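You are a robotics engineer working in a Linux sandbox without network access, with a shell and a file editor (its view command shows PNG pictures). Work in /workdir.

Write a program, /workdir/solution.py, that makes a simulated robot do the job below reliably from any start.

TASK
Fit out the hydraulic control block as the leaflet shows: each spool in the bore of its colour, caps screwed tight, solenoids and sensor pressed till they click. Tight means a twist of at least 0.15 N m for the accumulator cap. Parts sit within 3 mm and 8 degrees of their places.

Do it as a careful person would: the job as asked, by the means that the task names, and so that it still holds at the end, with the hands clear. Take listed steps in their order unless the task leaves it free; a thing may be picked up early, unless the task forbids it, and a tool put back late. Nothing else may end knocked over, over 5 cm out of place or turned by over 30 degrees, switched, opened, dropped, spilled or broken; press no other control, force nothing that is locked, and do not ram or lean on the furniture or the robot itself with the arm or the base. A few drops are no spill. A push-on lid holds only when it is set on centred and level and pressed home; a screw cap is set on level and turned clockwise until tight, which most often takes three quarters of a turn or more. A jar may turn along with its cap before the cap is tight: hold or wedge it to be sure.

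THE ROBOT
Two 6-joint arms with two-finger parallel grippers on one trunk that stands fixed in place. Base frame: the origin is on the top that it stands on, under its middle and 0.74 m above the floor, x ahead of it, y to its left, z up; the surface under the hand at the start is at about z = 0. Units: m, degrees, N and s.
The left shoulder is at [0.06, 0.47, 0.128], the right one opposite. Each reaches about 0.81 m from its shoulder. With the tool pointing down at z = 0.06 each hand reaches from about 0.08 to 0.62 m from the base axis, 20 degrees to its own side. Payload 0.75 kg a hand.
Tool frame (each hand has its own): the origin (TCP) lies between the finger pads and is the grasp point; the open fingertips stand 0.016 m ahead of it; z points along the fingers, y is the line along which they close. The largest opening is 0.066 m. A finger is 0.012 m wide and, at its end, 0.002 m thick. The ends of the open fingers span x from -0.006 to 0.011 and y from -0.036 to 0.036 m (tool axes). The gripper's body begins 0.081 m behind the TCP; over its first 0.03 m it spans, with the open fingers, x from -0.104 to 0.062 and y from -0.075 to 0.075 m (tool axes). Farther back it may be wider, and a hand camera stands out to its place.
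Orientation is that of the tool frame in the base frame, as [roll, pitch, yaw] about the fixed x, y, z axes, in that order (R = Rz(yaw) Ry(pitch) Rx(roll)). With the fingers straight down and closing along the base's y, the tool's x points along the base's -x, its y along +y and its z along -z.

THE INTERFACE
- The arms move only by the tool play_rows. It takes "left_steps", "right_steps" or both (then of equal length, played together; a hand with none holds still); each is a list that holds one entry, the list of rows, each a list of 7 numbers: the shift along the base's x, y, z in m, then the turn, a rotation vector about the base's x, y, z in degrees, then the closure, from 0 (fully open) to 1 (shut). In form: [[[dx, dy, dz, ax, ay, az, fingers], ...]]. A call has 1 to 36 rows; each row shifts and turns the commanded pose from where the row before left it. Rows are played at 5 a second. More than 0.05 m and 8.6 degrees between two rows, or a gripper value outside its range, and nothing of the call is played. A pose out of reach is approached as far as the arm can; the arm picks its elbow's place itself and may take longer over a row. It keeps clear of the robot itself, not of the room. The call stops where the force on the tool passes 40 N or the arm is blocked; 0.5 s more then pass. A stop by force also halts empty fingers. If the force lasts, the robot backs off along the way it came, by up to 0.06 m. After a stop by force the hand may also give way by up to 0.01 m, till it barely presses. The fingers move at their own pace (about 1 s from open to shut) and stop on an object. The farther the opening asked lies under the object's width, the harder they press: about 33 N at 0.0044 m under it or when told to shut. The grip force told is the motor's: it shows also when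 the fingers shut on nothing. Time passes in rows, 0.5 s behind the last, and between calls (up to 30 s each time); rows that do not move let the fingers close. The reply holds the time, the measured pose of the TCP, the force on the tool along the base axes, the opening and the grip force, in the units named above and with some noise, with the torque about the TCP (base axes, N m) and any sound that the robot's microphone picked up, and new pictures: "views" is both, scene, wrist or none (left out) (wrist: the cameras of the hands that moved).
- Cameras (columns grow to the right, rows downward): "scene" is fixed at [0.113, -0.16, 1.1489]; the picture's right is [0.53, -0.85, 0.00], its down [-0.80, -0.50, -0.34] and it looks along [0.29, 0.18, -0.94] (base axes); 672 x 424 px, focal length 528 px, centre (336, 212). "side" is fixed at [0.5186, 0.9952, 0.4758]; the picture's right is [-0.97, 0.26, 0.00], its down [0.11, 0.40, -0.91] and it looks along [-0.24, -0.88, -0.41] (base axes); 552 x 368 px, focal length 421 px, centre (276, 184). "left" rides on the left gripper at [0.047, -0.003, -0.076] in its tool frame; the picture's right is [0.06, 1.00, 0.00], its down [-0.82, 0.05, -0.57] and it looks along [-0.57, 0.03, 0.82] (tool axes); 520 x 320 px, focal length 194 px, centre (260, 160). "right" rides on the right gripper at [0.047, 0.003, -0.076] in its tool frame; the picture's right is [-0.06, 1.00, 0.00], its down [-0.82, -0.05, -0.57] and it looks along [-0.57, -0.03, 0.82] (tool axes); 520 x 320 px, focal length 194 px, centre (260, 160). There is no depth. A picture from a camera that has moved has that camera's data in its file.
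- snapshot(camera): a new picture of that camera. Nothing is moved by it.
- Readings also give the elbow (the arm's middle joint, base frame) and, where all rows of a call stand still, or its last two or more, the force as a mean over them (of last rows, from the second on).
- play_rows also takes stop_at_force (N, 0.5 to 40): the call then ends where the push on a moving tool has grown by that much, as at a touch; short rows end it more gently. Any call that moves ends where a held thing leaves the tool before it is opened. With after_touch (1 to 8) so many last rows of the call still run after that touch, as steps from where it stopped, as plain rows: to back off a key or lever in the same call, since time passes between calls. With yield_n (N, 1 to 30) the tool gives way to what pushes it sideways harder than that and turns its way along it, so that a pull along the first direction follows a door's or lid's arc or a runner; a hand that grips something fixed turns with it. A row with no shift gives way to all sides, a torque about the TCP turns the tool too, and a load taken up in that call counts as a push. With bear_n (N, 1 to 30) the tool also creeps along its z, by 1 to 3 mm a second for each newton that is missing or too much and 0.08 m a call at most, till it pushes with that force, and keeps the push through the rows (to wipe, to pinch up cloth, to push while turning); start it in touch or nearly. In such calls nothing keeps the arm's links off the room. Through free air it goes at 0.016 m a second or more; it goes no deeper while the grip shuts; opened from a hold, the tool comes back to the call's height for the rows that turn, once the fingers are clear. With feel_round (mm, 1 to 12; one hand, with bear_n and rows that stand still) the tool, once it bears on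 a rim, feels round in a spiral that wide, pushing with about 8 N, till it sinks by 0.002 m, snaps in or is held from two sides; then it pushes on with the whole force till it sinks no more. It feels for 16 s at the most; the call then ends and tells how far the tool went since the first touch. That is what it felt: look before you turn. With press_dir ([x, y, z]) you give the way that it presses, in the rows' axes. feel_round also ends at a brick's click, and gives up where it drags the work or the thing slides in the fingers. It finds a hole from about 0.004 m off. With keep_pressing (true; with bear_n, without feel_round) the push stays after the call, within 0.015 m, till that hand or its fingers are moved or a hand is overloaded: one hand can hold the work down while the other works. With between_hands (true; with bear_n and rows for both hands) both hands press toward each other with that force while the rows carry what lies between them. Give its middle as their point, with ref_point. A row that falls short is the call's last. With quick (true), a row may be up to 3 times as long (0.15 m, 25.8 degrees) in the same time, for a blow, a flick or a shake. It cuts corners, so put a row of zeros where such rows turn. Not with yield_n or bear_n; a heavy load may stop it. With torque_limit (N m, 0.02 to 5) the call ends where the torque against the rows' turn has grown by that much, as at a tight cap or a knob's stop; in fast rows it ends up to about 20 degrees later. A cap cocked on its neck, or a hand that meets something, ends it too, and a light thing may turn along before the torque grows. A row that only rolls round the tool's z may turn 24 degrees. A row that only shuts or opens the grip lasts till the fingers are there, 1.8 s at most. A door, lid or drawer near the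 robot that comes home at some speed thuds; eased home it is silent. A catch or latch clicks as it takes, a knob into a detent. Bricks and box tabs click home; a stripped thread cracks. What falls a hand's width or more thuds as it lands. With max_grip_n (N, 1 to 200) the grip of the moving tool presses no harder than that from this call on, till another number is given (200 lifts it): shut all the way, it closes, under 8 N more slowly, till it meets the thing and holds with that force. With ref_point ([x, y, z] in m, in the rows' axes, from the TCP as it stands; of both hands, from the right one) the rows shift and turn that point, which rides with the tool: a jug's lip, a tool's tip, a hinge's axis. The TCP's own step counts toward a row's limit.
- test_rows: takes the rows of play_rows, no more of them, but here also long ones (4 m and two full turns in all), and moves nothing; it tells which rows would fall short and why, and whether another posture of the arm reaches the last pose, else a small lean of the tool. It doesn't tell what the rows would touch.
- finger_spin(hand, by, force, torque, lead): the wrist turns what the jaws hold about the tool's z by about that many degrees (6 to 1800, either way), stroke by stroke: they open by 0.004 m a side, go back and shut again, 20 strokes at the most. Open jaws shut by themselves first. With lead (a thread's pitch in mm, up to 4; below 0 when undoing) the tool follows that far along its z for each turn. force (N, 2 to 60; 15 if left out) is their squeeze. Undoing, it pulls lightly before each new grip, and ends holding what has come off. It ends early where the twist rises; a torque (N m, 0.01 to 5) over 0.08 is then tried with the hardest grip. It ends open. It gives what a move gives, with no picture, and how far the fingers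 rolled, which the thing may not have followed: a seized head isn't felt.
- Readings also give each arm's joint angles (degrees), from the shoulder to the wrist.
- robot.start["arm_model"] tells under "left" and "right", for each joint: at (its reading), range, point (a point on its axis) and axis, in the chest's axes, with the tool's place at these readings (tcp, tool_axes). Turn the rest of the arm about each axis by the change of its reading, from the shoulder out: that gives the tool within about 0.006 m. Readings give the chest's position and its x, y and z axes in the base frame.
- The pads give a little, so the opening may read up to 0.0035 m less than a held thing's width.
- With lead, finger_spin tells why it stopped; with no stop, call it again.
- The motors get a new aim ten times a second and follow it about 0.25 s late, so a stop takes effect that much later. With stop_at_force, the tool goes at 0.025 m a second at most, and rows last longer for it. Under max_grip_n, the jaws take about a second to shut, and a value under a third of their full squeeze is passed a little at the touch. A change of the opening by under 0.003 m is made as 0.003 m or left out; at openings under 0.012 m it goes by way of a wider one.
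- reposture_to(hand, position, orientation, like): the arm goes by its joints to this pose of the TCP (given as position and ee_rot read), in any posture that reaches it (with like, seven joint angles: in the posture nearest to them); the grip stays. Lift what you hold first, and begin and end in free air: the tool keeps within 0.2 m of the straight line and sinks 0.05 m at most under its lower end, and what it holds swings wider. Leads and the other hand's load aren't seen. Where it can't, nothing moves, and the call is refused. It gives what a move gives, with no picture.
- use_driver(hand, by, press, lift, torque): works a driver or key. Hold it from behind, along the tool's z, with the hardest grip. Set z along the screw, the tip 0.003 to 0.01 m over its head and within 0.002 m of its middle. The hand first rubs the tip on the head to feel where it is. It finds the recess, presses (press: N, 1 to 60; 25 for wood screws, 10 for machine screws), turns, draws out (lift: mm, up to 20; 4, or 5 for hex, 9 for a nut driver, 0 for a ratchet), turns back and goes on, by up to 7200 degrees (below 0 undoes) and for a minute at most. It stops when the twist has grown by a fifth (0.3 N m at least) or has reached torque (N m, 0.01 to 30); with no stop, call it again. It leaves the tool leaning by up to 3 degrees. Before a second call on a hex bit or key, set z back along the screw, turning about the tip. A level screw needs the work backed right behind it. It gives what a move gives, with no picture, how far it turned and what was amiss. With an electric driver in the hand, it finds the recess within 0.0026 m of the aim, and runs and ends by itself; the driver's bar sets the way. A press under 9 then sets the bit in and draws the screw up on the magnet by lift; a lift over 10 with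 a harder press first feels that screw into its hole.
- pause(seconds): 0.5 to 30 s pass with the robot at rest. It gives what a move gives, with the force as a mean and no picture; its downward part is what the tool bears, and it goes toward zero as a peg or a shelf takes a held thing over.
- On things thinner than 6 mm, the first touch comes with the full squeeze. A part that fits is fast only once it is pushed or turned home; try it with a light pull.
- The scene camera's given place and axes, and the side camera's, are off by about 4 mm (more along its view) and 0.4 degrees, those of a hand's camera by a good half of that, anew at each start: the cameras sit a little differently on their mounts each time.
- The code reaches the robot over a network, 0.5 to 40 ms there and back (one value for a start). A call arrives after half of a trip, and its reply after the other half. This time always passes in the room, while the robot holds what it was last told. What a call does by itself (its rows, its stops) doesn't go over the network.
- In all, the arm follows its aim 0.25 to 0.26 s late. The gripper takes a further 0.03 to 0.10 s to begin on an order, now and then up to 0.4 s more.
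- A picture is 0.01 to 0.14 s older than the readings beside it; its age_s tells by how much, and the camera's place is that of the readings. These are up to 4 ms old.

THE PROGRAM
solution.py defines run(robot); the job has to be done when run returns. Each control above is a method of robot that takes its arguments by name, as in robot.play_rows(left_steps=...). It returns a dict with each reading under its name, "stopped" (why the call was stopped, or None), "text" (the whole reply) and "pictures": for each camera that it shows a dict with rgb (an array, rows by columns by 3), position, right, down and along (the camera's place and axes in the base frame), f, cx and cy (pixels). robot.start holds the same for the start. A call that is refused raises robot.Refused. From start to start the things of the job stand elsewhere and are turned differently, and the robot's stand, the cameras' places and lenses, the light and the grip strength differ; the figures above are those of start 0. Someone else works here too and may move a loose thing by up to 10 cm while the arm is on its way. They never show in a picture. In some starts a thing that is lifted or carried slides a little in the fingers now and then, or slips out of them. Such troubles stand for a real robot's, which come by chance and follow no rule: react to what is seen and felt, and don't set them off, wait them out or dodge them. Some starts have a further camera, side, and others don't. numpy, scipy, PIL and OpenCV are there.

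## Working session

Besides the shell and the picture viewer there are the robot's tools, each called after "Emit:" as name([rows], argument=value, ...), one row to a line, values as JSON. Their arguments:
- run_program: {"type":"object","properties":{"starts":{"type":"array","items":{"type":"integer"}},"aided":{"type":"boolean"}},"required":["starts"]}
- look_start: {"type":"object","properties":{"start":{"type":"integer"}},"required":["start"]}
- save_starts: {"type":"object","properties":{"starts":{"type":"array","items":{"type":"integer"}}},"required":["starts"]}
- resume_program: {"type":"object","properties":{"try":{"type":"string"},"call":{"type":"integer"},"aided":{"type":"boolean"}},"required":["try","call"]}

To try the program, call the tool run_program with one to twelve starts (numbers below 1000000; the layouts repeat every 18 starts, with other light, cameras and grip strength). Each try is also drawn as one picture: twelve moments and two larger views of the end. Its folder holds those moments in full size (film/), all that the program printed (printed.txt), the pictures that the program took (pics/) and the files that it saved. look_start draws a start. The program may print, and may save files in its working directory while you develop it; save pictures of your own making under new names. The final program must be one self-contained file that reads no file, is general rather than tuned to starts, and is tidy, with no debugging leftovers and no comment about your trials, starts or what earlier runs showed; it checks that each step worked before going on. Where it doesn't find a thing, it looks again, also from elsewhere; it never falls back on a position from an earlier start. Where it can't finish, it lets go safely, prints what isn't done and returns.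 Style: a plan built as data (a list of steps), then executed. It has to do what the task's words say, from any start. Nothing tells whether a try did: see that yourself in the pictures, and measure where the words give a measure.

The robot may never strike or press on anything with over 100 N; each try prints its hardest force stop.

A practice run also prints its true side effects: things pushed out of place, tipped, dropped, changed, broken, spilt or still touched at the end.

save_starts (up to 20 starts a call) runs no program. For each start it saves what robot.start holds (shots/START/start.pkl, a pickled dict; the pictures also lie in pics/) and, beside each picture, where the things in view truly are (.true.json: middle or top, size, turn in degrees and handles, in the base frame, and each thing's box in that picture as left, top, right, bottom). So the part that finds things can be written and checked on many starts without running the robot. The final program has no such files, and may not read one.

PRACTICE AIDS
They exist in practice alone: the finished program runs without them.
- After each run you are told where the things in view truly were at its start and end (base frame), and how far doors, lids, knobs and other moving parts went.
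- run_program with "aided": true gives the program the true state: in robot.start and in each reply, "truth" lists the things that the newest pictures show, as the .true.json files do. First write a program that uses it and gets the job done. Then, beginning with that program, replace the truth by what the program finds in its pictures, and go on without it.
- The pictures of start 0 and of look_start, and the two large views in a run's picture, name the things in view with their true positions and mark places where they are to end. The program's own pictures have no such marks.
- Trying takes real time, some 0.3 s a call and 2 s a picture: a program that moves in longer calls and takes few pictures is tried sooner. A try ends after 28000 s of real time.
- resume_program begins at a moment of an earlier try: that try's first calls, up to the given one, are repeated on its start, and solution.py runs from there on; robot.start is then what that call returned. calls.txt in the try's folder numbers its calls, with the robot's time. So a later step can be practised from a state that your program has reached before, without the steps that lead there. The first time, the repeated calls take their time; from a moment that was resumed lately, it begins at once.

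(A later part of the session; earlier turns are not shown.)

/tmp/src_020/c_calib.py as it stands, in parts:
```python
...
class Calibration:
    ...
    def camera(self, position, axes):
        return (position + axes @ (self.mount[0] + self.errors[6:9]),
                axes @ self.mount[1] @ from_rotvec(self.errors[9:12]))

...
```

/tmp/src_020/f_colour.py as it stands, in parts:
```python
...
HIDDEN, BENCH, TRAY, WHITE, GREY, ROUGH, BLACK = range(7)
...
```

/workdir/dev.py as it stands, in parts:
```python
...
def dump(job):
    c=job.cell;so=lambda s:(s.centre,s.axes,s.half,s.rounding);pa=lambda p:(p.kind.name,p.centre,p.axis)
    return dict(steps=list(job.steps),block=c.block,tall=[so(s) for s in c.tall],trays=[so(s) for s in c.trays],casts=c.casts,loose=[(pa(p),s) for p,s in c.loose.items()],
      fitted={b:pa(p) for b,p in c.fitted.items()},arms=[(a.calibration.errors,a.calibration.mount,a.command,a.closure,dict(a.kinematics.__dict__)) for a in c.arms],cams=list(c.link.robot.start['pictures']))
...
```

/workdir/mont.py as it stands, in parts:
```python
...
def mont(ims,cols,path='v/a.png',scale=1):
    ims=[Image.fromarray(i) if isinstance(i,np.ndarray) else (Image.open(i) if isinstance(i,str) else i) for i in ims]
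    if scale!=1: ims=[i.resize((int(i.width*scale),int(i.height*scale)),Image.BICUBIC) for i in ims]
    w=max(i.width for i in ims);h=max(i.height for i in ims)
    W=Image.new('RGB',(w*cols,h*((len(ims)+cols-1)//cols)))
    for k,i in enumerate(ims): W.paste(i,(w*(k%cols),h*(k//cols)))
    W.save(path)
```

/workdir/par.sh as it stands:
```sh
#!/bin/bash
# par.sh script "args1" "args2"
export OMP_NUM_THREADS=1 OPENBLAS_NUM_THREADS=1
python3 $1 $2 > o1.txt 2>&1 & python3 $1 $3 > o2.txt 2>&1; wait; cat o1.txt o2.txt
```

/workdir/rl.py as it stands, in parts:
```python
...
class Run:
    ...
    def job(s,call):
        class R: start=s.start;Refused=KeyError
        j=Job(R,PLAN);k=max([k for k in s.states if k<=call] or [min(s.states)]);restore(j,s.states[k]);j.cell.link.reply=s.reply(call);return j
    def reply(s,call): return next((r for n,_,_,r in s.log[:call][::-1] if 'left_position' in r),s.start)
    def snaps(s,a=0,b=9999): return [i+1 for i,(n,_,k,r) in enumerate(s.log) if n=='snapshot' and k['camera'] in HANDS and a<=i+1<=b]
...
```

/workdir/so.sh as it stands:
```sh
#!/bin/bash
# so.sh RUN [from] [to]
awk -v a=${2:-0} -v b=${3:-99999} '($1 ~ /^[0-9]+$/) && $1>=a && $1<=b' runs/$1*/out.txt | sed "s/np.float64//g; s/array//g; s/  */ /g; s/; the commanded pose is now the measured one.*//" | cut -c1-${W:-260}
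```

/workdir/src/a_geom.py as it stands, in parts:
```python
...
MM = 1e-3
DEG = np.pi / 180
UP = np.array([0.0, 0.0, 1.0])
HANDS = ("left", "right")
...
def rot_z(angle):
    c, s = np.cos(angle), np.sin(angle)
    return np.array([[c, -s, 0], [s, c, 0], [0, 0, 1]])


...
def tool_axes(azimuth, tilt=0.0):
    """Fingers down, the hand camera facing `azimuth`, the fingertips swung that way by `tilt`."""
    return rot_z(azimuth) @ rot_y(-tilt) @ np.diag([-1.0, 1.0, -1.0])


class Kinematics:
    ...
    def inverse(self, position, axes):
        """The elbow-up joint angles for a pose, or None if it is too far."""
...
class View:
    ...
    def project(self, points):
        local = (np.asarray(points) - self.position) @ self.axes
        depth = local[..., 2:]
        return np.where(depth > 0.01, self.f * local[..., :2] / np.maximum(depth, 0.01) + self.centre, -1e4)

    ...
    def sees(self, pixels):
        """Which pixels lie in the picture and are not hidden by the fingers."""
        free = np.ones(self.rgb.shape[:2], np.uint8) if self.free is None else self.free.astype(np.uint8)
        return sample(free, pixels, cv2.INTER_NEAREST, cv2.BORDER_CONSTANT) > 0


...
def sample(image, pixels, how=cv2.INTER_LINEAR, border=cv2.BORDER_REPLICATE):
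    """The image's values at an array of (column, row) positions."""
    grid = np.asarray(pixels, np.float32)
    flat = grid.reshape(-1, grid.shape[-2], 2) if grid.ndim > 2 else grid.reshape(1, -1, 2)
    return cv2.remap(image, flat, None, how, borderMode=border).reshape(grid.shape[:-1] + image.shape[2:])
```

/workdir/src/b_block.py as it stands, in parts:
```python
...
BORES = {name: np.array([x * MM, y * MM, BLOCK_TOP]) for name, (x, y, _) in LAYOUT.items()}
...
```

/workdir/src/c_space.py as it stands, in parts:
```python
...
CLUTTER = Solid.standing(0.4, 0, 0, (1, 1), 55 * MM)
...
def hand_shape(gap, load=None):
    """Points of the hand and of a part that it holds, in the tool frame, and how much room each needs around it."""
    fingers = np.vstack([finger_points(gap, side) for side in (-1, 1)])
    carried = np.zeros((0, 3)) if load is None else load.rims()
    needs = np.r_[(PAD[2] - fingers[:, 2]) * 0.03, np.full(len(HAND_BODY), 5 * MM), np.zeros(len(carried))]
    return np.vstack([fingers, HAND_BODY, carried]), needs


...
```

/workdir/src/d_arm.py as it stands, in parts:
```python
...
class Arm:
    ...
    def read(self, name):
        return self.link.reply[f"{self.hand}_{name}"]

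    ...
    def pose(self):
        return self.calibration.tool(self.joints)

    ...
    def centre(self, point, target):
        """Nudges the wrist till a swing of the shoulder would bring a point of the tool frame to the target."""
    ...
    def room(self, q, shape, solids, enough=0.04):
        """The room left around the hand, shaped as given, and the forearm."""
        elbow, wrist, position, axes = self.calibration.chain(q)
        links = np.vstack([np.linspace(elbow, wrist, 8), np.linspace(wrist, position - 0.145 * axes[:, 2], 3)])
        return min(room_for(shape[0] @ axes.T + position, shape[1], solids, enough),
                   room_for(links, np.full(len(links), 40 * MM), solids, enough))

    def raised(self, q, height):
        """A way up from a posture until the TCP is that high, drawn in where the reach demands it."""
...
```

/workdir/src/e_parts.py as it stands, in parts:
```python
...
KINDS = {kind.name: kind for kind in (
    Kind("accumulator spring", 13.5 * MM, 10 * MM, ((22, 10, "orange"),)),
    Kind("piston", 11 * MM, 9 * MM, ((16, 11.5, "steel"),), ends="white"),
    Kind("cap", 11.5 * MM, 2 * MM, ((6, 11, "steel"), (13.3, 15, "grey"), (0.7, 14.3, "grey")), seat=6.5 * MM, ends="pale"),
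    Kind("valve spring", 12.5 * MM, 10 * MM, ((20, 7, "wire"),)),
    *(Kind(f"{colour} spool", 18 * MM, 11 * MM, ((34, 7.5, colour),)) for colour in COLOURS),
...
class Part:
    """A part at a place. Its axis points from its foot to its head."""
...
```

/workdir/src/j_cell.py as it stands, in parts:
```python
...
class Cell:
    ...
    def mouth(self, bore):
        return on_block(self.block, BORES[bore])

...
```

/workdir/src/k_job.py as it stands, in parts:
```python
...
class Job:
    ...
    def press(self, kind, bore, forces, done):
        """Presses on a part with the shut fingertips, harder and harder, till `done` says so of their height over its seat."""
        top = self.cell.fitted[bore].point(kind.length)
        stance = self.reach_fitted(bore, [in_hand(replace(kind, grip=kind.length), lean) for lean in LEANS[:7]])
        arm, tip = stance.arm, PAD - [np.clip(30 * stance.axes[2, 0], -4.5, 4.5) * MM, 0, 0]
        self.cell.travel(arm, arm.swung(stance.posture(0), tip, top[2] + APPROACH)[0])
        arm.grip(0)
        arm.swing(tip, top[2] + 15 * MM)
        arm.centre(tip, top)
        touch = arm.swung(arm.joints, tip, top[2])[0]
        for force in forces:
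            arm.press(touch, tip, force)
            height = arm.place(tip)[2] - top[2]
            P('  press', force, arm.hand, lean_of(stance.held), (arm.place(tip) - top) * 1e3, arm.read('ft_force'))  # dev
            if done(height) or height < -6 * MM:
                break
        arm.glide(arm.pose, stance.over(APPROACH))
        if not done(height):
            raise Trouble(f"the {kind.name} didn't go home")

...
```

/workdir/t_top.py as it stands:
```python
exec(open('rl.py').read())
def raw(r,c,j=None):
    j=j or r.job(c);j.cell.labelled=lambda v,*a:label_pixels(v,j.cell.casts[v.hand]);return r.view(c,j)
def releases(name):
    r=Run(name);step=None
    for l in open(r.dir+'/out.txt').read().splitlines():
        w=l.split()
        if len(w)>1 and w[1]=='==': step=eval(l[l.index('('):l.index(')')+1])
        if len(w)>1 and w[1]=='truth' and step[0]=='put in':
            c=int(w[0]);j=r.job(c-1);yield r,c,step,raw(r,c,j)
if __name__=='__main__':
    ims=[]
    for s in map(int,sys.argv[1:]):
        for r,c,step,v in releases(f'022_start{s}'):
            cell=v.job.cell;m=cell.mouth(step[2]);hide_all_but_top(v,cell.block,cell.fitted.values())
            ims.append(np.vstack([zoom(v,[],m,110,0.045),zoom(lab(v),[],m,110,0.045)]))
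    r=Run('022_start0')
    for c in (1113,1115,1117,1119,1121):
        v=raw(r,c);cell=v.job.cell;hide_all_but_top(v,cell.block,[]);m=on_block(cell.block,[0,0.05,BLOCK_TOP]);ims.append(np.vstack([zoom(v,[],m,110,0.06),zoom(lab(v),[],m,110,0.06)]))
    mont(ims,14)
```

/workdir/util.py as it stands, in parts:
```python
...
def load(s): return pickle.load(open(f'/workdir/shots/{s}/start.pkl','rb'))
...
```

```bash
cd /workdir && cat > t1.py <<'E'
exec(open('rl.py').read())
def show(name,a,b,hand):
    r=Run(name);j=r.job(a);arm=j.cell.arms[HANDS.index(hand)]
    print(name,[ (t.centre[:2],) for t in j.cell.trays],j.cell.block)
    for c in range(a,b+1):
        n,_,k,rep=r.log[c-1]
        if 'left_position' not in rep: print(c,n);continue
        j.cell.link.reply=rep
        rows=k.get(hand+'_steps',[[]])[0]
        print(c,n,len(rows),'pos',arm.pose[0]*1e3,'q',arm.joints/DEG,'F',arm.read('ft_force'),'gap',arm.gap, 'sum',np.sum(rows,0)[:3]*1e3 if len(rows) else '')
show('024_start17',773,777,'right');show('024_start12',778,782,'right');show('024_start0',256,260,'left');show('024_start0',339,343,'right');show('024_start0',355,361,'right')
E
python3 t1.py
```

```text
024_start17 [(array([0.37, 0.29]),), (array([ 0.37, -0.28]),)] [0.38 0.   0.  ]
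773 play_rows 23 pos [ 480.64 -360.09   54.28] q [ 10.83  26.58  86.53   8.21  75.7  114.27] F [0.5, -0.3, -2.0] gap 0.041 sum [ 14.4 -38.6 -20.8]
774 snapshot
775 play_rows 10 pos [ 475.26 -358.72   28.77] q [ 11.04  27.64  90.1    8.6   70.79 113.97] F [-2.9, -0.8, 4.0] gap 0.0413 sum [ -3.8   1.4 -30.1]
776 play_rows 5 pos [ 475.15 -358.63   28.86] q [ 11.04  27.68  90.03   8.64  70.91 113.96] F [-4.5, -1.6, 1.4] gap 0.0412 sum [-0.5 -0.7  0. ]
777 play_rows 10 pos [ 480.36 -358.88   53.58] q [ 11.01  26.64  86.57   8.16  75.6  114.56] F [5.5, 0.1, -0.2] gap 0.041 sum [ 4.3 -0.7 30.1]
024_start12 [(array([0.32, 0.24]),), (array([ 0.32, -0.33]),)] [ 0.33 -0.05 -0.  ]
778 play_rows 27 pos [ 346.27 -474.38   55.91] q [ -5.55  -1.34 127.21   7.28  57.31 -29.86] F [-1.0, 1.8, -0.8] gap 0.0403 sum [  8.5  28.2 -25.8]
779 snapshot
780 play_rows 11 pos [ 346.15 -470.21   29.07] q [ -4.75   2.06 129.49   8.08  51.52 -30.66] F [-2.1, -1.0, 10.2] gap 0.0407 sum [ -1.3   5.2 -30.1]
781 play_rows 6 pos [ 346.24 -470.2    29.07] q [ -4.71   2.13 129.4    8.    51.64 -30.67] F [-2.2, -3.6, 13.0] gap 0.0407 sum [ 0.5 -0.3  0. ]
782 play_rows 11 pos [ 346.7  -475.57   54.41] q [ -5.81  -0.85 126.98   7.3   57.44 -30.21] F [4.1, -2.0, -0.6] gap 0.0403 sum [ 0.8 -4.9 30.1]
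024_start0 [(array([0.37, 0.33]),), (array([ 0.37, -0.24]),)] [0.38 0.05 0.  ]
256 play_rows 2 pos [514.16  24.06  53.96] q [ 36.97  56.96  35.96  26.28  73.61 112.04] F [8.9, -6.1, 0.7] gap 0.0429 sum [ 1.8  0.6 11.3]
257 snapshot
258 play_rows 10 pos [514.    24.06  24.78] q [ 36.99  58.13  39.26  26.88  69.74 109.98] F [-5.8, 4.8, -1.6] gap 0.0429 sum [  0.8  -0.7 -30.1]
259 play_rows 3 pos [514.3   23.57  27.28] q [ 37.    58.11  38.85  26.89  70.04 110.07] F [0.6, 0.0, 0.2] gap 0.0429 sum [-0.2 -0.2  0. ]
260 play_rows 10 pos [513.09  24.71  47.06] q [ 37.01  56.91  37.32  26.31  72.64 111.78] F [3.1, -1.9, -1.9] gap 0.0429 sum [-0.6  0.9 30.1]
024_start0 [(array([0.37, 0.33]),), (array([ 0.37, -0.24]),)] [0.38 0.05 0.  ]
339 play_rows 30 pos [ 524.57 -217.06   56.53] q [ 28.96  47.65  48.38  -0.98  93.7  -27.14] F [0.8, 0.7, -0.5] gap 0.0429 sum [  0.2   0.5 -28.9]
340 snapshot
341 play_rows 9 pos [ 523.   -215.81   28.64] q [ 29.14  48.52  52.11  -0.94  88.97 -26.58] F [-7.6, -3.6, -2.0] gap 0.0429 sum [  1.    0.7 -29.9]
342 play_rows 4 pos [ 523.2  -215.81   29.13] q [ 29.13  48.77  51.57  -0.94  89.49 -26.59] F [-7.8, -4.1, -1.2] gap 0.0429 sum [-0.8  0.5 -0.1]
343 play_rows 9 pos [ 524.27 -218.09   55.12] q [ 28.86  47.52  48.91  -0.92  93.35 -27.33] F [-1.6, -1.1, -1.1] gap 0.0429 sum [-0.2 -1.2 30. ]
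024_start0 [(array([0.37, 0.33]),), (array([ 0.37, -0.24]),)] [0.38 0.05 0.  ]
355 play_rows 10 pos [ 521.51 -214.48   48.11] q [ 32.81  53.28  41.13 -10.4  100.89 -44.27] F [8.2, 5.2, -1.3] gap 0.0287 sum [-1.1 -1.1 30.1]
356 play_rows 17 pos [346.94 -20.76 131.51] q [ 62.61  46.21  38.35 -14.41 103.83 -66.57] F [-3.3, -7.0, -4.2] gap 0.0287 sum [-176.7  191.1   75.5]
357 snapshot
358 play_rows 8 pos [346.76 -20.91 112.5 ] q [ 62.59  44.42  45.17 -13.96  97.93 -64.74] F [-3.1, -5.7, -3.8] gap 0.0287 sum [  0.1   0.4 -15.9]
359 play_rows 7 pos [347.49 -21.05 102.36] q [ 62.64  45.45  45.36 -14.3   97.6  -64.81] F [1.0, 1.9, -0.4] gap 0.0287 sum [  0.1  -0.2 -14. ]
360 play_rows 4 pos [346.07 -20.98 136.91] q [ 62.65  45.19  39.12 -14.28 103.36 -65.9 ] F [-6.4, -13.5, -4.2] gap 0.0287 sum [ 0.  0. 30.]
361 reposture_to 0 pos [345.96 -20.69 136.99] q [ 62.64  45.23  39.01 -14.19 103.38 -65.91] F [-1.5, -4.3, -2.3] gap 0.0287 sum 
```

```bash
cd /workdir && cat > t1.py <<'E'
exec(open('t_top.py').read().split("if __name__")[0])
def wire(im,v,so,col=(255,0,255)):
    c=np.array([[x,y,z] for z in(-1,1) for x,y in((-1,-1),(-1,1),(1,1),(1,-1))])*so.half@so.axes.T+so.centre
    for a,b in [(i,(i+1)%4) for i in range(4)]+[(4+i,4+(i+1)%4) for i in range(4)]+[(i,i+4) for i in range(4)]:
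        pts=v.project(np.linspace(c[a],c[b],30));pts=pts[pts[:,0]>-9999]
        for x in pts: cv2.circle(im,tuple((x*1.25).round().astype(int).tolist()),1,col,-1)
ims=[]
for name,cs in (('024_start17',(769,771,774,786)),('024_start12',(774,776,779,802))):
    r=Run(name)
    for c in cs:
        c=r.snaps(c)[0];v=raw(r,c);im=cv2.resize(np.ascontiguousarray(v.rgb),None,fx=1.25,fy=1.25,interpolation=cv2.INTER_CUBIC)
        for t in v.job.cell.trays: wire(im,v,t)
        ims.append(im[:300,100:550])
mont(ims,4)
E
python3 t1.py
```

```text
(no output)
```

View /workdir/v/a.png

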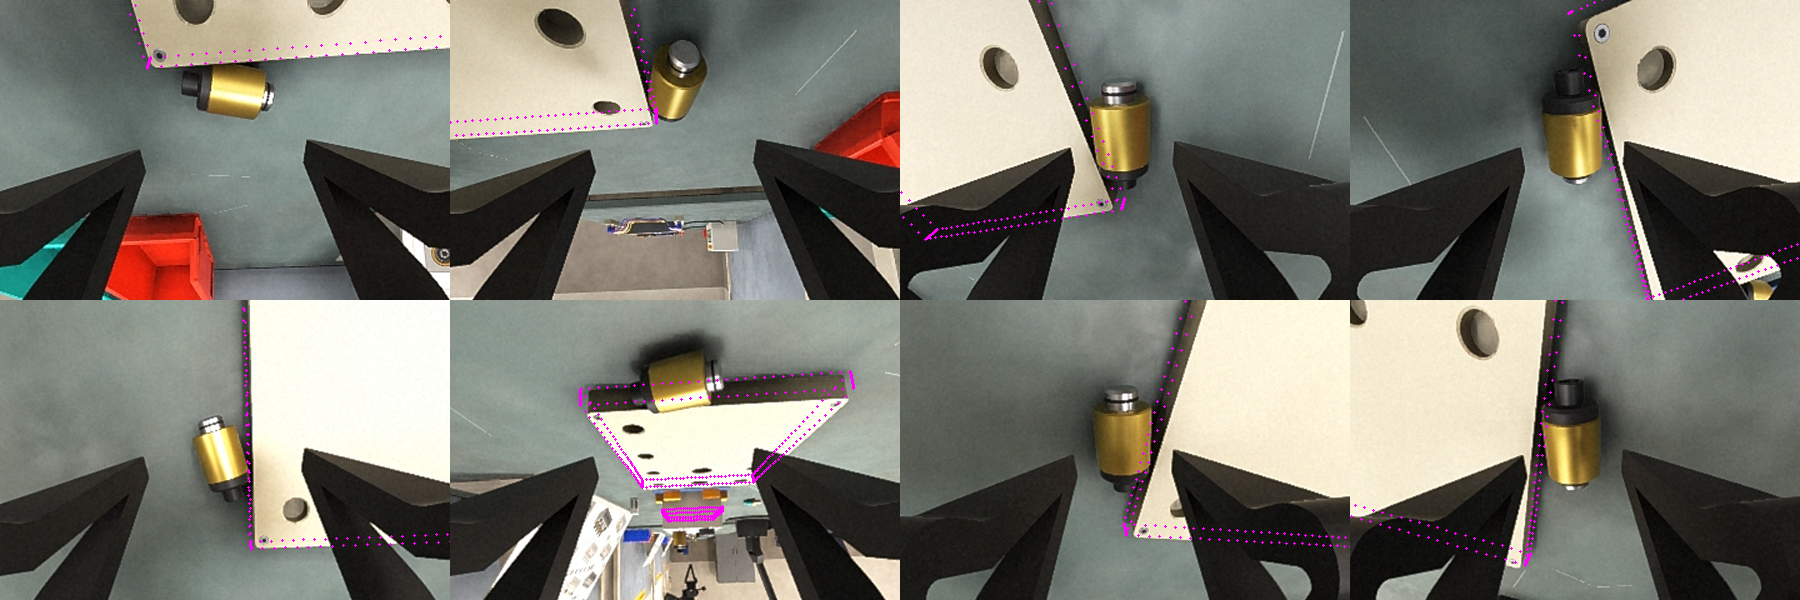

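```bash
cd /workdir && cat > t1.py <<'E'
exec(open('t_top.py').read().split("if __name__")[0])
# fit tray top (x,y,yaw,hx,hy,z) to the edges of the TRAY/WHITE area over many views
from scipy.optimize import minimize
for name in sys.argv[1:]:
    r=Run(name);k=min(r.states);j=r.job(k);V=[raw(r,c,j) for c in r.snaps(0,k)]
    for t in j.cell.trays:
        G=[]
        for v in V:
            if np.linalg.norm(v.position-t.centre)<0.42:
                g=cv2.GaussianBlur(np.log(v.rgb.astype(np.float32).sum(-1)+60),(0,0),0.8);G.append((v,g))
        s=np.linspace(-0.9,0.9,40)
        def score(p,det=False):
            x,y,yaw,hx,hy,z=p;R=rot_z(yaw/100);c=np.array([x,y,z])*MM;tot=0
            P_=np.vstack([np.c_[s*hx,0*s+e*hy,0*s] for e in(-1,1)]+[np.c_[0*s+e*hx,s*hy,0*s] for e in(-1,1)])*MM@R.T+c
            N=np.repeat(np.array([[0,-1,0],[0,1,0],[-1,0,0],[1,0,0.]]),40,0)@R.T
            for v,g in G:
                u=v.project(P_);n=v.project(P_+N*MM)-u;n/=np.linalg.norm(n,axis=1,keepdims=True)+1e-9
                ok=v.sees(u)&(u[:,0]>3)&(u[:,1]>3)
                tot+=(np.clip(sample(g,u-n*0.8)-sample(g,u+n*0.8),-0.05,0.3)*ok).sum()
            return -tot
        best=None
        for z in (12,16,20):
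            p=[*t.centre[:2]*1e3,j.cell.block[2]*100,88,117,z];o=minimize(score,p,method='Powell',options=dict(xtol=0.05,ftol=1e-4))
            o=minimize(score,o.x,method='Nelder-Mead',options=dict(initial_simplex=o.x+np.vstack([np.zeros(6),np.eye(6)]),maxfev=500))
            if best is None or o.fun<best.fun: best=o
        loc=(best.x[:2]*MM-j.cell.block[:2])@rot_z(j.cell.block[2])[:2,:2]*1e3
        print(name,'shift',best.x[:2]-t.centre[:2]*1e3,'local',loc,'yaw %.2f'%(best.x[2]-j.cell.block[2]*100),'size',best.x[3:])
E
./par.sh t1.py "024_start17 024_start12 024_start8" "024_start14 024_start10 024_start9"
```

```text
024_start17 shift [0.31 0.29] local [ -9.19 285.79] yaw 0.08 size [ 86.8  115.33  11.62]
024_start17 shift [-0.05  0.87] local [  -9.55 -285.13] yaw 0.07 size [ 86.45 114.53  17.12]
024_start12 shift [-0.14 -0.76] local [ -9.64 284.74] yaw 0.10 size [ 86.3  114.67  12.22]
024_start12 shift [-0.68 -0.44] local [ -10.18 -284.95] yaw -0.01 size [ 86.13 113.98  17.24]
024_start8 shift [ 0.3  -0.51] local [ -9.2  284.99] yaw -0.12 size [ 86.48 114.43  11.95]
024_start8 shift [-0.6   2.11] local [ -10.08 -285.39] yaw -0.21 size [ 86.4  114.33  17.12]
024_start14 shift [ 1.28 -0.67] local [ -9.72 284.82] yaw 0.09 size [ 86.46 114.71  12.52]
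024_start14 shift [ 1.02 -0.17] local [  -9.98 -284.67] yaw 0.05 size [ 86.34 114.28  17.25]
024_start10 shift [-0.04 -0.23] local [ -9.54 285.27] yaw -0.02 size [ 86.33 114.54  12.14]
024_start10 shift [ 0.31 -0.18] local [ -10.69 -284.68] yaw -0.48 size [ 86.27 114.48  17.45]
024_start9 shift [-0.28 -0.65] local [ -9.78 284.85] yaw 0.00 size [ 86.37 114.99  11.89]
024_start9 shift [0.14 0.73] local [  -9.36 -285.27] yaw 0.12 size [ 86.45 114.39  17.2 ]
```

```bash
cd /workdir && W=190 ./so.sh 024_start10 700 1010 | grep -v " down \| press \|truth"; echo; W=190 ./so.sh 024_start11 845 875;  W=190 ./so.sh 024_start16 790 820
```

```text
 704 found solenoid [ 361. -290. 14.] z-0.00 s0.69
 704 plan ('right', 'solenoid', ([ 361., -290., 14.]), 90.0, (6.0), ([ 0.42, -0.04, 0.01]))
 708 grip: polish [-0.21 0.17 -0.13] miss [ 0.06 0.92 -0.58]
 711 ! play_rows {'stopped': 'stopped in row 4 (right hand): the held thing left the tool
 711 TROUBLE the right arm was stopped in row 4 (right hand): the held thing left the tool
 711 lost at [ 370.7 -278.18 105.55]
 726 found solenoid [ 337. -321. 14.] z0.00 s0.59
 726 == ('put in', 'solenoid', 'red') t1422 real2194
 726 plan ('right', 'solenoid', ([ 337., -321., 14.]), 60.0, (6.6), ([ 0.1 , -0.08, 0.01]))
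 730 found solenoid [ 337. -322. 14.] z-0.02 s0.58
 730 plan ('right', 'solenoid', ([ 337., -322., 14.]), 60.0, (6.6), ([ 0.1 , -0.08, 0.01]))
 734 grip: polish [-0.19 0.4 -0.4 ] miss [ 1.18 -0.13 -0.08]
 738 held [ 4.57 -0. 12.58] 58.6 -> [ 3.81 -0.77 13.55] 58.6 fit 39 true [ 5.28 2.85 14.86] tilt 90 (mine 90)
 741 plan ('left', 'solenoid', ([100., -80., 14.]), -45.0, (2.0), None)
 747 found solenoid [104. -84. 14.] z-0.02 s0.75
 747 plan ('left', 'solenoid', ([104., -84., 14.]), -45.0, (2.0), None)
 751 grip: polish [-0.98 -0.73 -0.09] miss [-0.35 -0.18 0.24]
 756 held [ 2.24 -0. 12.61] -44.3 -> [ 1.2 -0.16 13.67] -44.0 fit 39 true [ 5.91 3.13 15.75] tilt 0 (mine 0)
 765 == ('press home', 'solenoid', 'red') t1529 real2353
 774 ! play_rows {'heard': 'snap'}
 775 == ('put in', 'solenoid', 'green') t1552 real2389
 775 plan ('right', 'solenoid', ([ 216., -302., 14.]), 90.0, (6.2), ([ 0.42, -0.04, 0.01]))
 781 found solenoid [ 217. -302. 14.] z-0.01 s0.65
 781 plan ('right', 'solenoid', ([ 217., -302., 14.]), 90.0, (6.2), ([ 0.42, -0.04, 0.01]))
 786 grip: polish [-0.67 -0.14 -0.06] miss [0.33 1.02 0.06]
 790 held [ 1.44 -0. 11.59] 89.3 -> [ 1.61 -0.93 12.35] 90.2 fit 37 true [-0.17 5.09 10.61] tilt 91 (mine 91)
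 793 plan ('left', 'solenoid', ([420., -40., 14.]), -52.0, (2.1), None)
 799 found solenoid [423. -41. 14.] z-0.02 s0.67
 799 plan ('left', 'solenoid', ([423., -41., 14.]), -52.0, (2.5), None)
 804 grip: polish [ 0.01 -0.88 -0.39] miss [-0.88 0.71 -1.35]
 807 ! play_rows {'stopped': 'stopped in row 30 (left hand): the held thing left the tool
 807 TROUBLE the left arm was stopped in row 30 (left hand): the held thing left the tool
 807 lost at [344.89 112.47 128.98]
 822 found 
 822 on top [] [('shift solenoid', [0.306, 0.226, 0.095], 0)]
 832 found solenoid [435. 115. 13.] z-0.02 s0.63; strainer [427. 28. 18.] z1.00 s0.70; cap [453. 144. 10.] z1.00 s0.47; piston [325. -13. 12.] z-0.01 s0.32
 832 == ('put in', 'solenoid', 'green') t1712 real2607
 832 plan ('right', 'solenoid', ([503., -77., 13.]), 75.0, (6.2), ([ 0.44, -0.06, 0.01]))
 839 found solenoid [501. -78. 13.] z-0.00 s0.62
 839 plan ('right', 'solenoid', ([501., -78., 13.]), 75.0, (6.2), ([ 0.44, -0.06, 0.01]))
 843 grip: polish [ 0.89 0.3 -0.59] miss [-0.4 1.43 -1.4 ]
 848 held [ 1.48 -0. 9.97] 74.1 -> [ 1.39 -0.62 9.7 ] 73.8 fit 35 true [-3.4 1.13 7.4 ] tilt 91 (mine 90)
 851 plan ('left', 'solenoid', ([440., -60., 14.]), -52.0, (1.6), None)
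 856 found solenoid [447. -55. 13.] z-0.01 s0.71
 856 plan ('left', 'solenoid', ([447., -55., 13.]), -60.0, (3.4), None)
 860 grip: polish [ 0.36 -0.45 -0.22] miss [0.96 1.33 0.75]
 865 held [ 2.16 -0. 12.98] -60.4 -> [ 0.74 -0.16 13.85] -59.8 fit 45 true [0.83 5.1 9.83] tilt 1 (mine 0)
 874 == ('press home', 'solenoid', 'green') t1832 real2786
 880 ! play_rows {'heard': 'snap'}
 881 == ('put in', 'solenoid', 'blue') t1853 real2820
 881 plan ('right', 'solenoid', ([83., 79., 14.]), 145.0, (15.1), ([ 0.44, -0.06, 0.01]))
 887 found solenoid [83. 81. 14.] z0.00 s0.64
 887 plan ('right', 'solenoid', ([83., 81., 14.]), 145.0, (14.5), ([ 0.44, -0.06, 0.01]))
 891 grip: polish [0.29 0.06 0.4 ] miss [0.91 0.5 0.11]
 895 held [ 0.08 0. 15.8 ] 144.4 -> [-0.16 -0.93 15.02] 146.2 fit 50 true [-5.54 1.24 19.37] tilt 91 (mine 92)
 898 plan ('left', 'solenoid', ([440., -60., 14.]), -52.0, (1.8), None)
 904 found solenoid [439. -60. 13.] z-0.01 s0.67
 904 plan ('left', 'solenoid', ([439., -60., 13.]), -52.0, (2.0), None)
 908 grip: polish [ 0.15 -0.06 0.1 ] miss [0.48 0.3 1.43]
 912 held [ 2.88 -0. 13.36] -51.6 -> [ 1.87 -0.16 14.22] -51.0 fit 42 true [ 6.09 4.61 15.4 ] tilt 0 (mine 0)
 920 == ('press home', 'solenoid', 'blue') t1952 real2954
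 925 ! play_rows {'heard': 'snap'}
 926 == ('put in', 'solenoid', 'gold') t1969 real2973
 926 plan ('left', 'solenoid', ([435., 115., 13.]), -90.0, (17.2), ([0.4 , 0.08, 0.01]))
 931 found solenoid [434. 114. 13.] z-0.00 s0.71
 931 plan ('left', 'solenoid', ([434., 114., 13.]), -90.0, (13.3), ([0.4 , 0.08, 0.01]))
 935 grip: polish [ 0.92 0.89 -0.17] miss [-0.49 0.2 1.27]
 940 held [ 4.14 0. 12.91] -89.5 -> [ 4.73 -0.12 14.49] -89.5 fit 36 true [-0.42 2.38 13.86] tilt 90 (mine 90)
 943 plan ('right', 'solenoid', ([400., 80., 14.]), -38.0, (4.7), None)
 949 found solenoid [404. 79. 13.] z-0.01 s0.70
 949 plan ('right', 'solenoid', ([404., 79., 13.]), -38.0, (4.8), None)
 953 grip: polish [-0.34 1.44 -0.83] miss [-0.35 0.79 2.66]
 954 miss [-0.78 -0.02 -0.4 ]
 958 held [ 1.92 -0. 12.83] -38.1 -> [ 2.17 -0.93 14.07] -37.5 fit 48 true [ 3.3 -5.44 12. ] tilt 0 (mine 1)
 969 held [ 2.17 -0.93 14.07] -37.5 -> [ 2.17 -0.93 14.07] -37.5 fit 53 true [ 3.28 -3.89 11.31] tilt 0 (mine 0)
 980 held [ 2.17 -0.93 14.07] -37.5 -> [ 2.17 -0.93 14.07] -37.5 fit 53 true [ 3.37 -4.47 11.45] tilt 0 (mine 0)
 989 == ('press home', 'solenoid', 'gold') t2113 real3223
 989 TROUBLE there is no free way for the right arm
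 997 ! play_rows {'heard': 'thud'}
1001 found solenoid [313. 72. 102.] z0.99 s0.35
1001 on top [(([311.8, 71.4, 102.3]), ([-0.03, 0.02, 1. ]), 25)] [('shift solenoid', [0.306, 0.225, 0.095], 0), ('shift solenoid', [0.306, 0.125, 0.095], 0), ('shift solenoid', [0.306, 0.175

 846 found solenoid [ 116. -186. 14.] z0.00 s0.66
 846 plan ('right', 'solenoid', ([ 116., -186., 14.]), 110.0, (7.7), ([ 0.22, -0.12, 0.01]))
 850 grip: polish [ 0.28 -0.19 -0.05] miss [-0.21 0.12 0.28]
 854 held [ 0.48 -0. 12.75] 110.4 -> [ 0.38 -0.16 13.38] 110.4 fit 44 true [ 0.93 4.52 12.7 ] tilt 90 (mine 90)
 857 plan ('right', 'solenoid', ([ 220., -120., 14.]), -52.0, (3.0), None)
 862 found solenoid [ 228. -120. 14.] z-0.01 s0.66
 862 plan ('right', 'solenoid', ([ 228., -120., 14.]), -45.0, (2.7), None)
 863 TROUBLE there is no free way for the right arm
 865 == ('put in', 'solenoid', 'gold') t1612 real2441
 865 plan ('right', 'solenoid', ([ 228., -120., 14.]), -60.0, (3.5), None)
 871 found solenoid [ 227. -120. 14.] z-0.01 s0.66
 871 plan ('right', 'solenoid', ([ 227., -120., 14.]), -60.0, (3.5), None)
 793 held [ 2.17 -0. 11.26] 89.9 -> [ 1.7 0. 11.69] 91.4 fit 39 true [ 2.2 -5.99 10.45] tilt 91 (mine 91)
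 796 plan ('right', 'solenoid', ([ 220., -140., 14.]), -38.0, (1.9), None)
 801 found solenoid [ 214. -139. 14.] z-0.01 s0.67
 801 plan ('right', 'solenoid', ([ 214., -139., 14.]), -45.0, (2.1), None)
 806 grip: polish [-0.25 -1.16 -0.41] miss [ 0.68 -0.11 -0.32]
 808 TROUBLE there is no free way for the right arm
 813 held [ 1.74 -0. 12.54] -44.7 -> [ 0.63 0. 13.76] -44.7 fit 40 true [6.25 1.23 7.93] tilt 90 (mine 90)
 816 == ('put in', 'solenoid', 'blue') t1670 real2630
 816 plan ('right', 'solenoid', ([ 180., -120., 14.]), -45.0, (2.3), None)
```

```bash
cd /workdir && W=190 ./so.sh 024_start10 958 1200 | cut -c1-200
```

```text
 958 held [ 1.92 -0. 12.83] -38.1 -> [ 2.17 -0.93 14.07] -37.5 fit 48 true [ 3.3 -5.44 12. ] tilt 0 (mine 1)
 964 down 7.0 [ 1.19 -0.26 -2.51]
 965 down 7.0 [ 1.95 0.36 -2.51]
 966 down 7.0 [ 2.5 1.49 -2.7 ]
 969 held [ 2.17 -0.93 14.07] -37.5 -> [ 2.17 -0.93 14.07] -37.5 fit 53 true [ 3.28 -3.89 11.31] tilt 0 (mine 0)
 975 down 7.0 [-0.07 0.84 -2.5 ]
 976 down 7.0 [ 0.7 1.55 -2.67]
 977 down 7.0 [ 2.06 2.19 -2.5 ]
 980 held [ 2.17 -0.93 14.07] -37.5 -> [ 2.17 -0.93 14.07] -37.5 fit 53 true [ 3.37 -4.47 11.45] tilt 0 (mine 0)
 983 down 7.0 [-2.11 -0.11 -3.44]
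 984 down 7.0 [-2.49 0.9 -4.75]
 985 down 7.0 [-2.65 1.13 -8.86]
 989 truth [('valve spring', [-5.9, 3.3, -53.0], 0), ('gold spool', [-4.9, 4.3, -26.0], 0), ('shift solenoid', [-4.9, 3.3, 20.0], 0)]
 989 == ('press home', 'solenoid', 'gold') t2113 real3223
 989 TROUBLE there is no free way for the right arm
 997 ! play_rows {'heard': 'thud'}
1001 found solenoid [313. 72. 102.] z0.99 s0.35
1001 on top [(([311.8, 71.4, 102.3]), ([-0.03, 0.02, 1. ]), 25)] [('shift solenoid', [0.306, 0.225, 0.095], 0), ('shift solenoid', [0.306, 0.125, 0.095], 0), ('shift solenoid', [0.306, 0.175
1011 found 
1011 on top [] [('shift solenoid', [0.306, 0.225, 0.095], 0), ('shift solenoid', [0.306, 0.125, 0.095], 0), ('shift solenoid', [0.306, 0.175, 0.095], 0)]
1021 found solenoid [276. 8. 13.] z-0.01 s0.64; strainer [427. 28. 18.] z1.00 s0.73
1021 == ('put in', 'solenoid', 'gold') t2198 real3337
1021 plan ('right', 'solenoid', ([276., 8., 13.]), 90.0, (14.2), ([ 0.44, -0.06, 0.01]))
1028 found solenoid [277. 10. 13.] z-0.01 s0.61
1028 plan None
1089 found strainer [426. 28. 18.] z1.00 s0.66; sensor [155. 71. 10.] z-0.01 s0.81; gold spool [273. 4. 10.] z-0.03 s0.66; strainer [ 518. -312. 10.] z0.01 s0.57
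1100 found 
1100 on top [] [('shift solenoid', [0.306, 0.225, 0.095], 0), ('shift solenoid', [0.306, 0.125, 0.095], 0), ('shift solenoid', [0.306, 0.175, 0.095], 0)]
1104 found solenoid [275. 9. 14.] z0.00 s0.65
1108 found solenoid [275. 10. 14.] z-0.00 s0.62
1108 plan None
1161 found strainer [426. 28. 17.] z1.00 s0.66; sensor [155. 73. 9.] z-0.02 s0.70; solenoid [274. 8. 15.] z0.01 s0.56; valve spring [ 338. -161. 8.] z0.01 s0.28
1161 plan ('right', 'solenoid', ([274., 8., 15.]), -110.0, (13.3), ([ 0.44, -0.06, 0.01]))
1165 found solenoid [277. 7. 12.] z-0.00 s0.52
1165 plan ('right', 'solenoid', ([277., 7., 12.]), 90.0, (14.7), ([ 0.44, -0.06, 0.01]))
1169 grip: polish [-1.43 0.5 0.56] miss [0.12 1.34 1.17]
1173 held [ 1.52 -0. 11.87] 89.5 -> [ 2.22 -0.93 13.12] 89.8 fit 38 true [-2.43 0.99 10.58] tilt 91 (mine 90)
1176 plan ('left', 'solenoid', ([440., -60., 14.]), -52.0, (2.0), None)
1181 found solenoid [434. -64. 13.] z-0.01 s0.72
1181 plan ('left', 'solenoid', ([434., -64., 13.]), -52.0, (2.1), None)
1185 grip: polish [-0.04 -0.76 -0.35] miss [ 0.79 -0.29 2.7 ]
1186 miss [0.07 0.15 1.59]
1190 held [ 3.01 -0. 13.72] -52.1 -> [ 2.4 -0.16 14.55] -51.2 fit 43 true [ 7.26 4.15 16.35] tilt 1 (mine 1)
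1192 down 7.0 [-0.7 0.49 -8.47]
1196 truth [('valve spring', [-5.9, 3.3, -53.0], 0), ('gold spool', [-4.9, 4.3, -26.0], 0), ('shift solenoid', [-4.9, 3.3, 20.0], 0)]
1196 == ('press home', 'solenoid', 'gold') t2566 real3740
1200 press 10 left -0.0 [0.36 0.02 0.83] [-1.1, 2.8, 10.8]
```

```bash
cd /workdir && cat >> rl.py <<'E'
def show(name,a,b):
    r=Run(name);j=r.job(a)
    for c in range(a,b+1):
        n,_,k,rep=r.log[c-1]
        if 'left_position' not in rep: print(c,n,k.get('camera',''));continue
        j.cell.link.reply=rep;hand='left' if 'left_steps' in k or k.get('hand')=='left' else 'right';arm=j.cell.arms[HANDS.index(hand)]
        rows=k.get(hand+'_steps',[[]])[0]
        print(c,n[:4],hand[0],len(rows),'pos',(arm.pose[0]*1e3).round(1),'q',(arm.joints/DEG).round(1),'F',arm.read('ft_force'),'gap',arm.gap, 'sum',(np.sum(rows,0)[:3]*1e3).round(1) if len(rows) else '',rep.get('heard',''))
E
cat > t1.py <<'E'
exec(open('rl.py').read())
show('024_start10',985,999)
r=Run('024_start10');j=r.job(989);c=j.cell;arm=c.arms[1]
def why(c,arm,goal):
    shape,solids=hand_shape(arm.gap,arm.load),c.solids();start=arm.joints
    print('rooms',[round(arm.room(q,shape,solids)*1e3,1) for q in(start,goal)])
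    for height in (0.09, 0.11, 0.13, 0.15, 0.17, 0.2, 0.24, 0.28, 0.33):
        up, down = arm.raised(start, height), arm.raised(goal, height)[::-1]
        count = int(np.max(np.abs(down[0] - up[-1]) / [4, 4, 5, 7, 7, 7]) / DEG) + 1
        across = np.linspace(up[-1], down[0], 2 * count + 1)
        print(height,len(up),len(down),[round(min([arm.room(q,shape,s,0.012) for q in leg],default=1)*1e3,1) for leg,s in((across,solids+[CLUTTER]),(up[1:],solids),(down[:-1],solids))],(up[-1]/DEG).round(),(down[0]/DEG).round())
why(c,arm,arm.kinematics.inverse(arm.kinematics.shoulder * [1, 0.96, 0] + [0.27, 0, 0.2], tool_axes(0)))
r=Run('024_start16');j=r.job(807);c=j.cell;arm=c.arms[1];print(arm.joints/DEG,arm.pose[0])
r=Run('024_start10');j=r.job(1264);j.cell.link.reply=r.reply(1264);c=j.cell;arm=c.arms[0];print(arm.joints/DEG,arm.pose[0],[len(arm.raised(arm.joints,h)) for h in (0.09,0.13,0.2)])
for name,call in(('024_start16',807),('024_start17',947)):
    r=Run(name);j=r.job(call);c=j.cell;arm=c.arms[1];print(arm.joints/DEG,arm.pose[0],[len(arm.raised(arm.joints,h)) for h in (0.09,0.13,0.2)])
E
python3 t1.py
```

```text
985 play r 6 pos [300.   66.9 103.3] q [  72.8   30.6   77.2  -30.2   48.8 -115.6] F [0.0, 1.5, -0.1] gap 0.0269 sum [-0.4  0.9 -2. ] 
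986 play r 2 pos [300.   66.9 103.1] q [  72.8   30.6   77.2  -30.1   48.7 -115.9] F [1.1, 3.7, 0.6] gap 0.0407 sum [0. 0. 0.] 
987 play r 10 pos [303.6  66.5 133.1] q [  72.    29.1   73.6  -26.2   52.5 -120.9] F [1.1, 4.4, -0.4] gap 0.0407 sum [ 1.9 -0.3 34.4] 
988 snapshot right
989 snapshot right
990 play r 4 pos [304.9  66.  153.4] q [  72.    29.    69.5  -24.6   57.4 -123.7] F [-0.5, -0.4, -3.8] gap 0.0407 sum [ 0.  0. 30.] 
991 play l 2 pos [335.4 444.2 200.1] q [  4.  -16.5 112.7  -0.1  83.5   4.1] F [0.2, -1.0, 0.5] gap 0.066 sum [0. 0. 0.] 
992 repo r 0 pos [304.9  66.2 154.8] q [  72.    28.9   69.4  -24.7   57.4 -123.6] F [1.2, 4.1, 0.5] gap 0.0407 sum  
993 play r 36 pos [ 351.6 -446.3  200.4] q [  7.6 -13.9 110.4  -1.2  82.4  -2.8] F [6.7, 1.3, 1.6] gap 0.0407 sum [  36.8 -496.6   37.6] 
994 play r 8 pos [ 334.5 -462.5  199.4] q [  4.  -16.4 112.8   0.   83.7   4. ] F [-1.1, 0.3, -1.3] gap 0.0407 sum [-11.8 -13.7  -1.9] 
995 play l 20 pos [332.9  60.5 133.3] q [57.4 27.9 68.6 -3.6 84.9 27.3] F [3.1, -5.6, 2.3] gap 0.066 sum [   1.2 -384.6  -60.6] 
996 snapshot left
997 play l 24 pos [314.6  29.6  99.3] q [ 61.   32.9  66.8  -3.5  82.  150.9] F [1.0, -4.0, 0.5] gap 0.066 sum [-16.4 -32.2 -32.3] thud
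998 snapshot left
999 play l 36 pos [348.5  67.1 128.5] q [ 55.5  28.9  67.8  -3.6  84.9 -83.7] F [6.7, -11.1, 1.2] gap 0.066 sum [33.3 40.5 37.7] 
rooms [np.float64(9.7), 40.0]
0.09 1 1 [np.float64(1.8), 1000.0, 1000.0] [  72.   29.   74.  -26.   53. -121.] [  4. -16. 113.   0.  84.   4.]
0.11 1 1 [np.float64(1.8), 1000.0, 1000.0] [  72.   29.   74.  -26.   53. -121.] [  4. -16. 113.   0.  84.   4.]
0.13 1 1 [np.float64(1.8), 1000.0, 1000.0] [  72.   29.   74.  -26.   53. -121.] [  4. -16. 113.   0.  84.   4.]
0.15 1 1 [np.float64(1.8), 1000.0, 1000.0] [  72.   29.   74.  -26.   53. -121.] [  4. -16. 113.   0.  84.   4.]
0.17 1 1 [np.float64(1.8), 1000.0, 1000.0] [  72.   29.   74.  -26.   53. -121.] [  4. -16. 113.   0.  84.   4.]
0.2 1 1 [np.float64(1.8), 1000.0, 1000.0] [  72.   29.   74.  -26.   53. -121.] [  4. -16. 113.   0.  84.   4.]
0.24 1 3 [np.float64(3.0), 1000.0, 12.0] [  72.   29.   74.  -26.   53. -121.] [  4. -17. 105.   0.  91.   3.]
0.28 1 5 [np.float64(4.2), 1000.0, 12.0] [  72.   29.   74.  -26.   53. -121.] [  4. -16.  97.  -0.  99.   2.]
0.33 1 7 [np.float64(5.4), 1000.0, 12.0] [  72.   29.   74.  -26.   53. -121.] [  4. -14.  85.  -0. 109.   1.]
[ 71.67  41.13  78.67 -12.21 102.23 160.37] [ 0.21 -0.13  0.02]
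[ 44.33  46.51  73.76  62.81  39.09 -91.36] [ 0.44 -0.04  0.02] [4, 6, 9]
[ 71.67  41.13  78.67 -12.21 102.23 160.37] [ 0.21 -0.13  0.02] [4, 6, 1]
[ 70.88  48.18  64.95  -8.18 110.07 163.92] [ 0.22 -0.09  0.02] [4, 6, 1]
```

```bash
cd /workdir && cat > t_held2.py <<'E'
exec(open('t_top.py').read().split("if __name__")[0])
import re
def cases(name):
    """(call, kind, prior, measured, true in hand, view) for each held measurement over the block"""
    r=Run(name);j0=r.job(9999);L=open(r.dir+'/out.txt').read().splitlines()
    # true block pose from seated parts
    A,B=[],[]
    for n,_,k,rep in r.log:
        for t in (rep.get('truth') or []) if n=='snapshot' else []:
            if 'centre' in t and t['centre'][2]>0.045 and t.get('tilt')==0 and abs(t['centre'][2]-{'spool':0.05,'piston':0.06,'solenoid':0.095}.get(t['name'].split()[-1],9))<0.0006:
                m=min((j0.cell.mouth(b) for b in BORES),key=lambda m:np.hypot(*(m-t['centre'])[:2]));A.append(m[:2]);B.append(t['centre'][:2])
    AB=np.unique(np.c_[A,B].round(4),axis=0);A,B=AB[:,:2],AB[:,2:];a,b=A-A.mean(0),B-B.mean(0);th=np.arctan2((a[:,0]*b[:,1]-a[:,1]*b[:,0]).sum(),(a*b).sum())
    mine=lambda x:(np.array(x)-[*B.mean(0),0])@rot_z(th)+[*A.mean(0),0]
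    step=None
    for i,l in enumerate(L):
        w=l.split()
        if len(w)>1 and w[1]=='==': step=eval(l[l.index('('):l.index(')')+1])
        if len(w)>1 and w[1]=='held':
            c=int(w[0]);m=re.match(r'.*held \[(.*?)\] (\S+) -> \[(.*?)\] (\S+) fit (\d+)',l);k=KINDS[step[1]]
            mk=lambda p,a:Part(k,np.array(p.split(),float)*MM,UP@tool_axes(0,float(a)*DEG))
            v=raw(r,c);p,R=v.arm.pose
            if p[2]<0.1: continue
            T=[t for t in v.truth or [] if k.name in t['name'] and np.linalg.norm(mine(t['centre'])-p)<0.04]
            t=T and min(T,key=lambda t:np.linalg.norm(mine(t['centre'])-p))
            yield dict(name=name,call=c,kind=k.name,prior=mk(*m.group(1,2)),meas=mk(*m.group(3,4)),fit=int(m.group(5)),true=(mine(t['centre'])-p)@R if t else None,tilt=t and t.get('tilt'),R=R,first='grip' in L[i-1] or 'miss' in L[i-1],
                view=replace(v),cam=v.arm.calibration.camera(np.zeros(3),np.eye(3)),next=L[i+1:i+4])
if __name__=='__main__':
  for s in sys.argv[1:]:
    C=list(cases(f'024_start{s}'))
    for c in C: c['view']=dict(c['view'].__dict__);c['prior']=(c['prior'].centre,c['prior'].axis);c['meas']=(c['meas'].centre,c['meas'].axis)
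    pickle.dump(C,open(f'/tmp/held_{s}.pkl','wb'))
E
./par.sh t_held2.py "0 2 8 9 10 11" "12 13 14 15 16 17"; cat > t1.py <<'E'
import pickle,glob,numpy as np
np.set_printoptions(precision=1,suppress=True,linewidth=200)
C=[c for f in glob.glob('/tmp/held_*.pkl') for c in pickle.load(open(f,'rb'))]
for k in sorted({c['kind'].split()[-1] if 'spool' in c['kind'] else c['kind'] for c in C}):
    S=[c for c in C if k in c['kind'] and c['true'] is not None and c['first'] and c['tilt']<90]
    if not S: continue
    for w in('prior','meas'):
        E=np.array([c['R']@(c[w][0]-c['true']) for c in S])*1e3;T=np.array([(c[w][0]-c['true']) for c in S])*1e3
        print(k,len(S),w,'tool mean',T.mean(0),'sd',T.std(0),'lateral rms %.1f'%np.sqrt((E[:,:2]**2).sum(1).mean()),'worst',np.sort(np.hypot(*E[:,:2].T))[-4:],'z %.1f+-%.1f'%(E[:,2].mean(),E[:,2].std()))
for k in sorted({c['kind'] for c in C}):
    S=[c for c in C if c['kind']==k];print(k,len(S),'first',sum(c['first'] for c in S),'fit',np.percentile([c['fit'] for c in S],[0,10,50,90]))
E
python3 t1.py
```

```text
accumulator spring 25 prior tool mean [ 0.5 -0.1 -0.4] sd [0.6 0.3 0.6] lateral rms 0.8 worst [1.2 1.2 1.2 1.7] z 0.5+-0.6
accumulator spring 25 meas tool mean [ 0.6 -0.2 -0.1] sd [0.9 0.4 0.8] lateral rms 1.2 worst [1.4 2.1 2.4 4. ] z 0.2+-0.8
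piston 24 prior tool mean [-0.2 -0.   1. ] sd [0.5 0.4 0.6] lateral rms 0.7 worst [0.9 1.  1.1 1.2] z -1.0+-0.6
piston 24 meas tool mean [ 0.2 -0.   1.5] sd [0.6 0.5 0.7] lateral rms 1.0 worst [1.2 1.7 2.  2. ] z -1.4+-0.7
solenoid 38 prior tool mean [-0.7 -0.1  0.4] sd [0.7 0.6 0.7] lateral rms 0.9 worst [1.5 1.5 1.9 2.1] z -0.8+-0.7
solenoid 38 meas tool mean [-1.4 -0.2  1.2] sd [0.6 0.7 0.9] lateral rms 0.9 worst [1.8 1.9 1.9 2. ] z -1.8+-0.8
spool 48 prior tool mean [-0.2 -0.   0.5] sd [0.7 0.4 0.9] lateral rms 0.8 worst [1.1 1.6 1.7 2. ] z -0.6+-0.9
spool 48 meas tool mean [-0.1 -0.   0.8] sd [0.7 0.6 0.9] lateral rms 0.8 worst [1.6 1.7 1.7 2. ] z -0.8+-1.0
strainer 11 prior tool mean [ 0.4 -0.2 -0.2] sd [0.6 0.3 0.7] lateral rms 0.7 worst [0.7 0.9 1.2 1.5] z 0.3+-0.7
strainer 11 meas tool mean [ 0.4 -0.1 -0.1] sd [0.6 0.4 0.7] lateral rms 0.8 worst [1.  1.1 1.1 1.6] z 0.1+-0.6
valve spring 48 prior tool mean [0.  0.  0.1] sd [0.7 0.5 0.9] lateral rms 0.8 worst [1.2 1.3 1.6 2.3] z -0.1+-1.0
valve spring 48 meas tool mean [-0.1  0.1  0.2] sd [0.9 0.5 0.9] lateral rms 0.9 worst [1.7 1.9 1.9 2.4] z -0.3+-1.1
accumulator spring 34 first 25 fit [29.  33.  46.  54.4]
blue spool 13 first 12 fit [42.  43.  45.  64.8]
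cap 26 first 25 fit [28.  32.  41.  47.5]
gold spool 19 first 12 fit [36.  38.6 41.  45.2]
green spool 14 first 12 fit [37.  40.  46.  53.1]
piston 27 first 24 fit [39.  42.2 47.  50.8]
red spool 15 first 12 fit [38.  42.  52.  57.6]
sensor 1 first 1 fit [37. 37. 37. 37.]
solenoid 75 first 49 fit [28.  32.4 43.  52.2]
strainer 11 first 11 fit [33. 34. 39. 57.]
valve spring 58 first 48 fit [32.  34.  43.  50.3]
```

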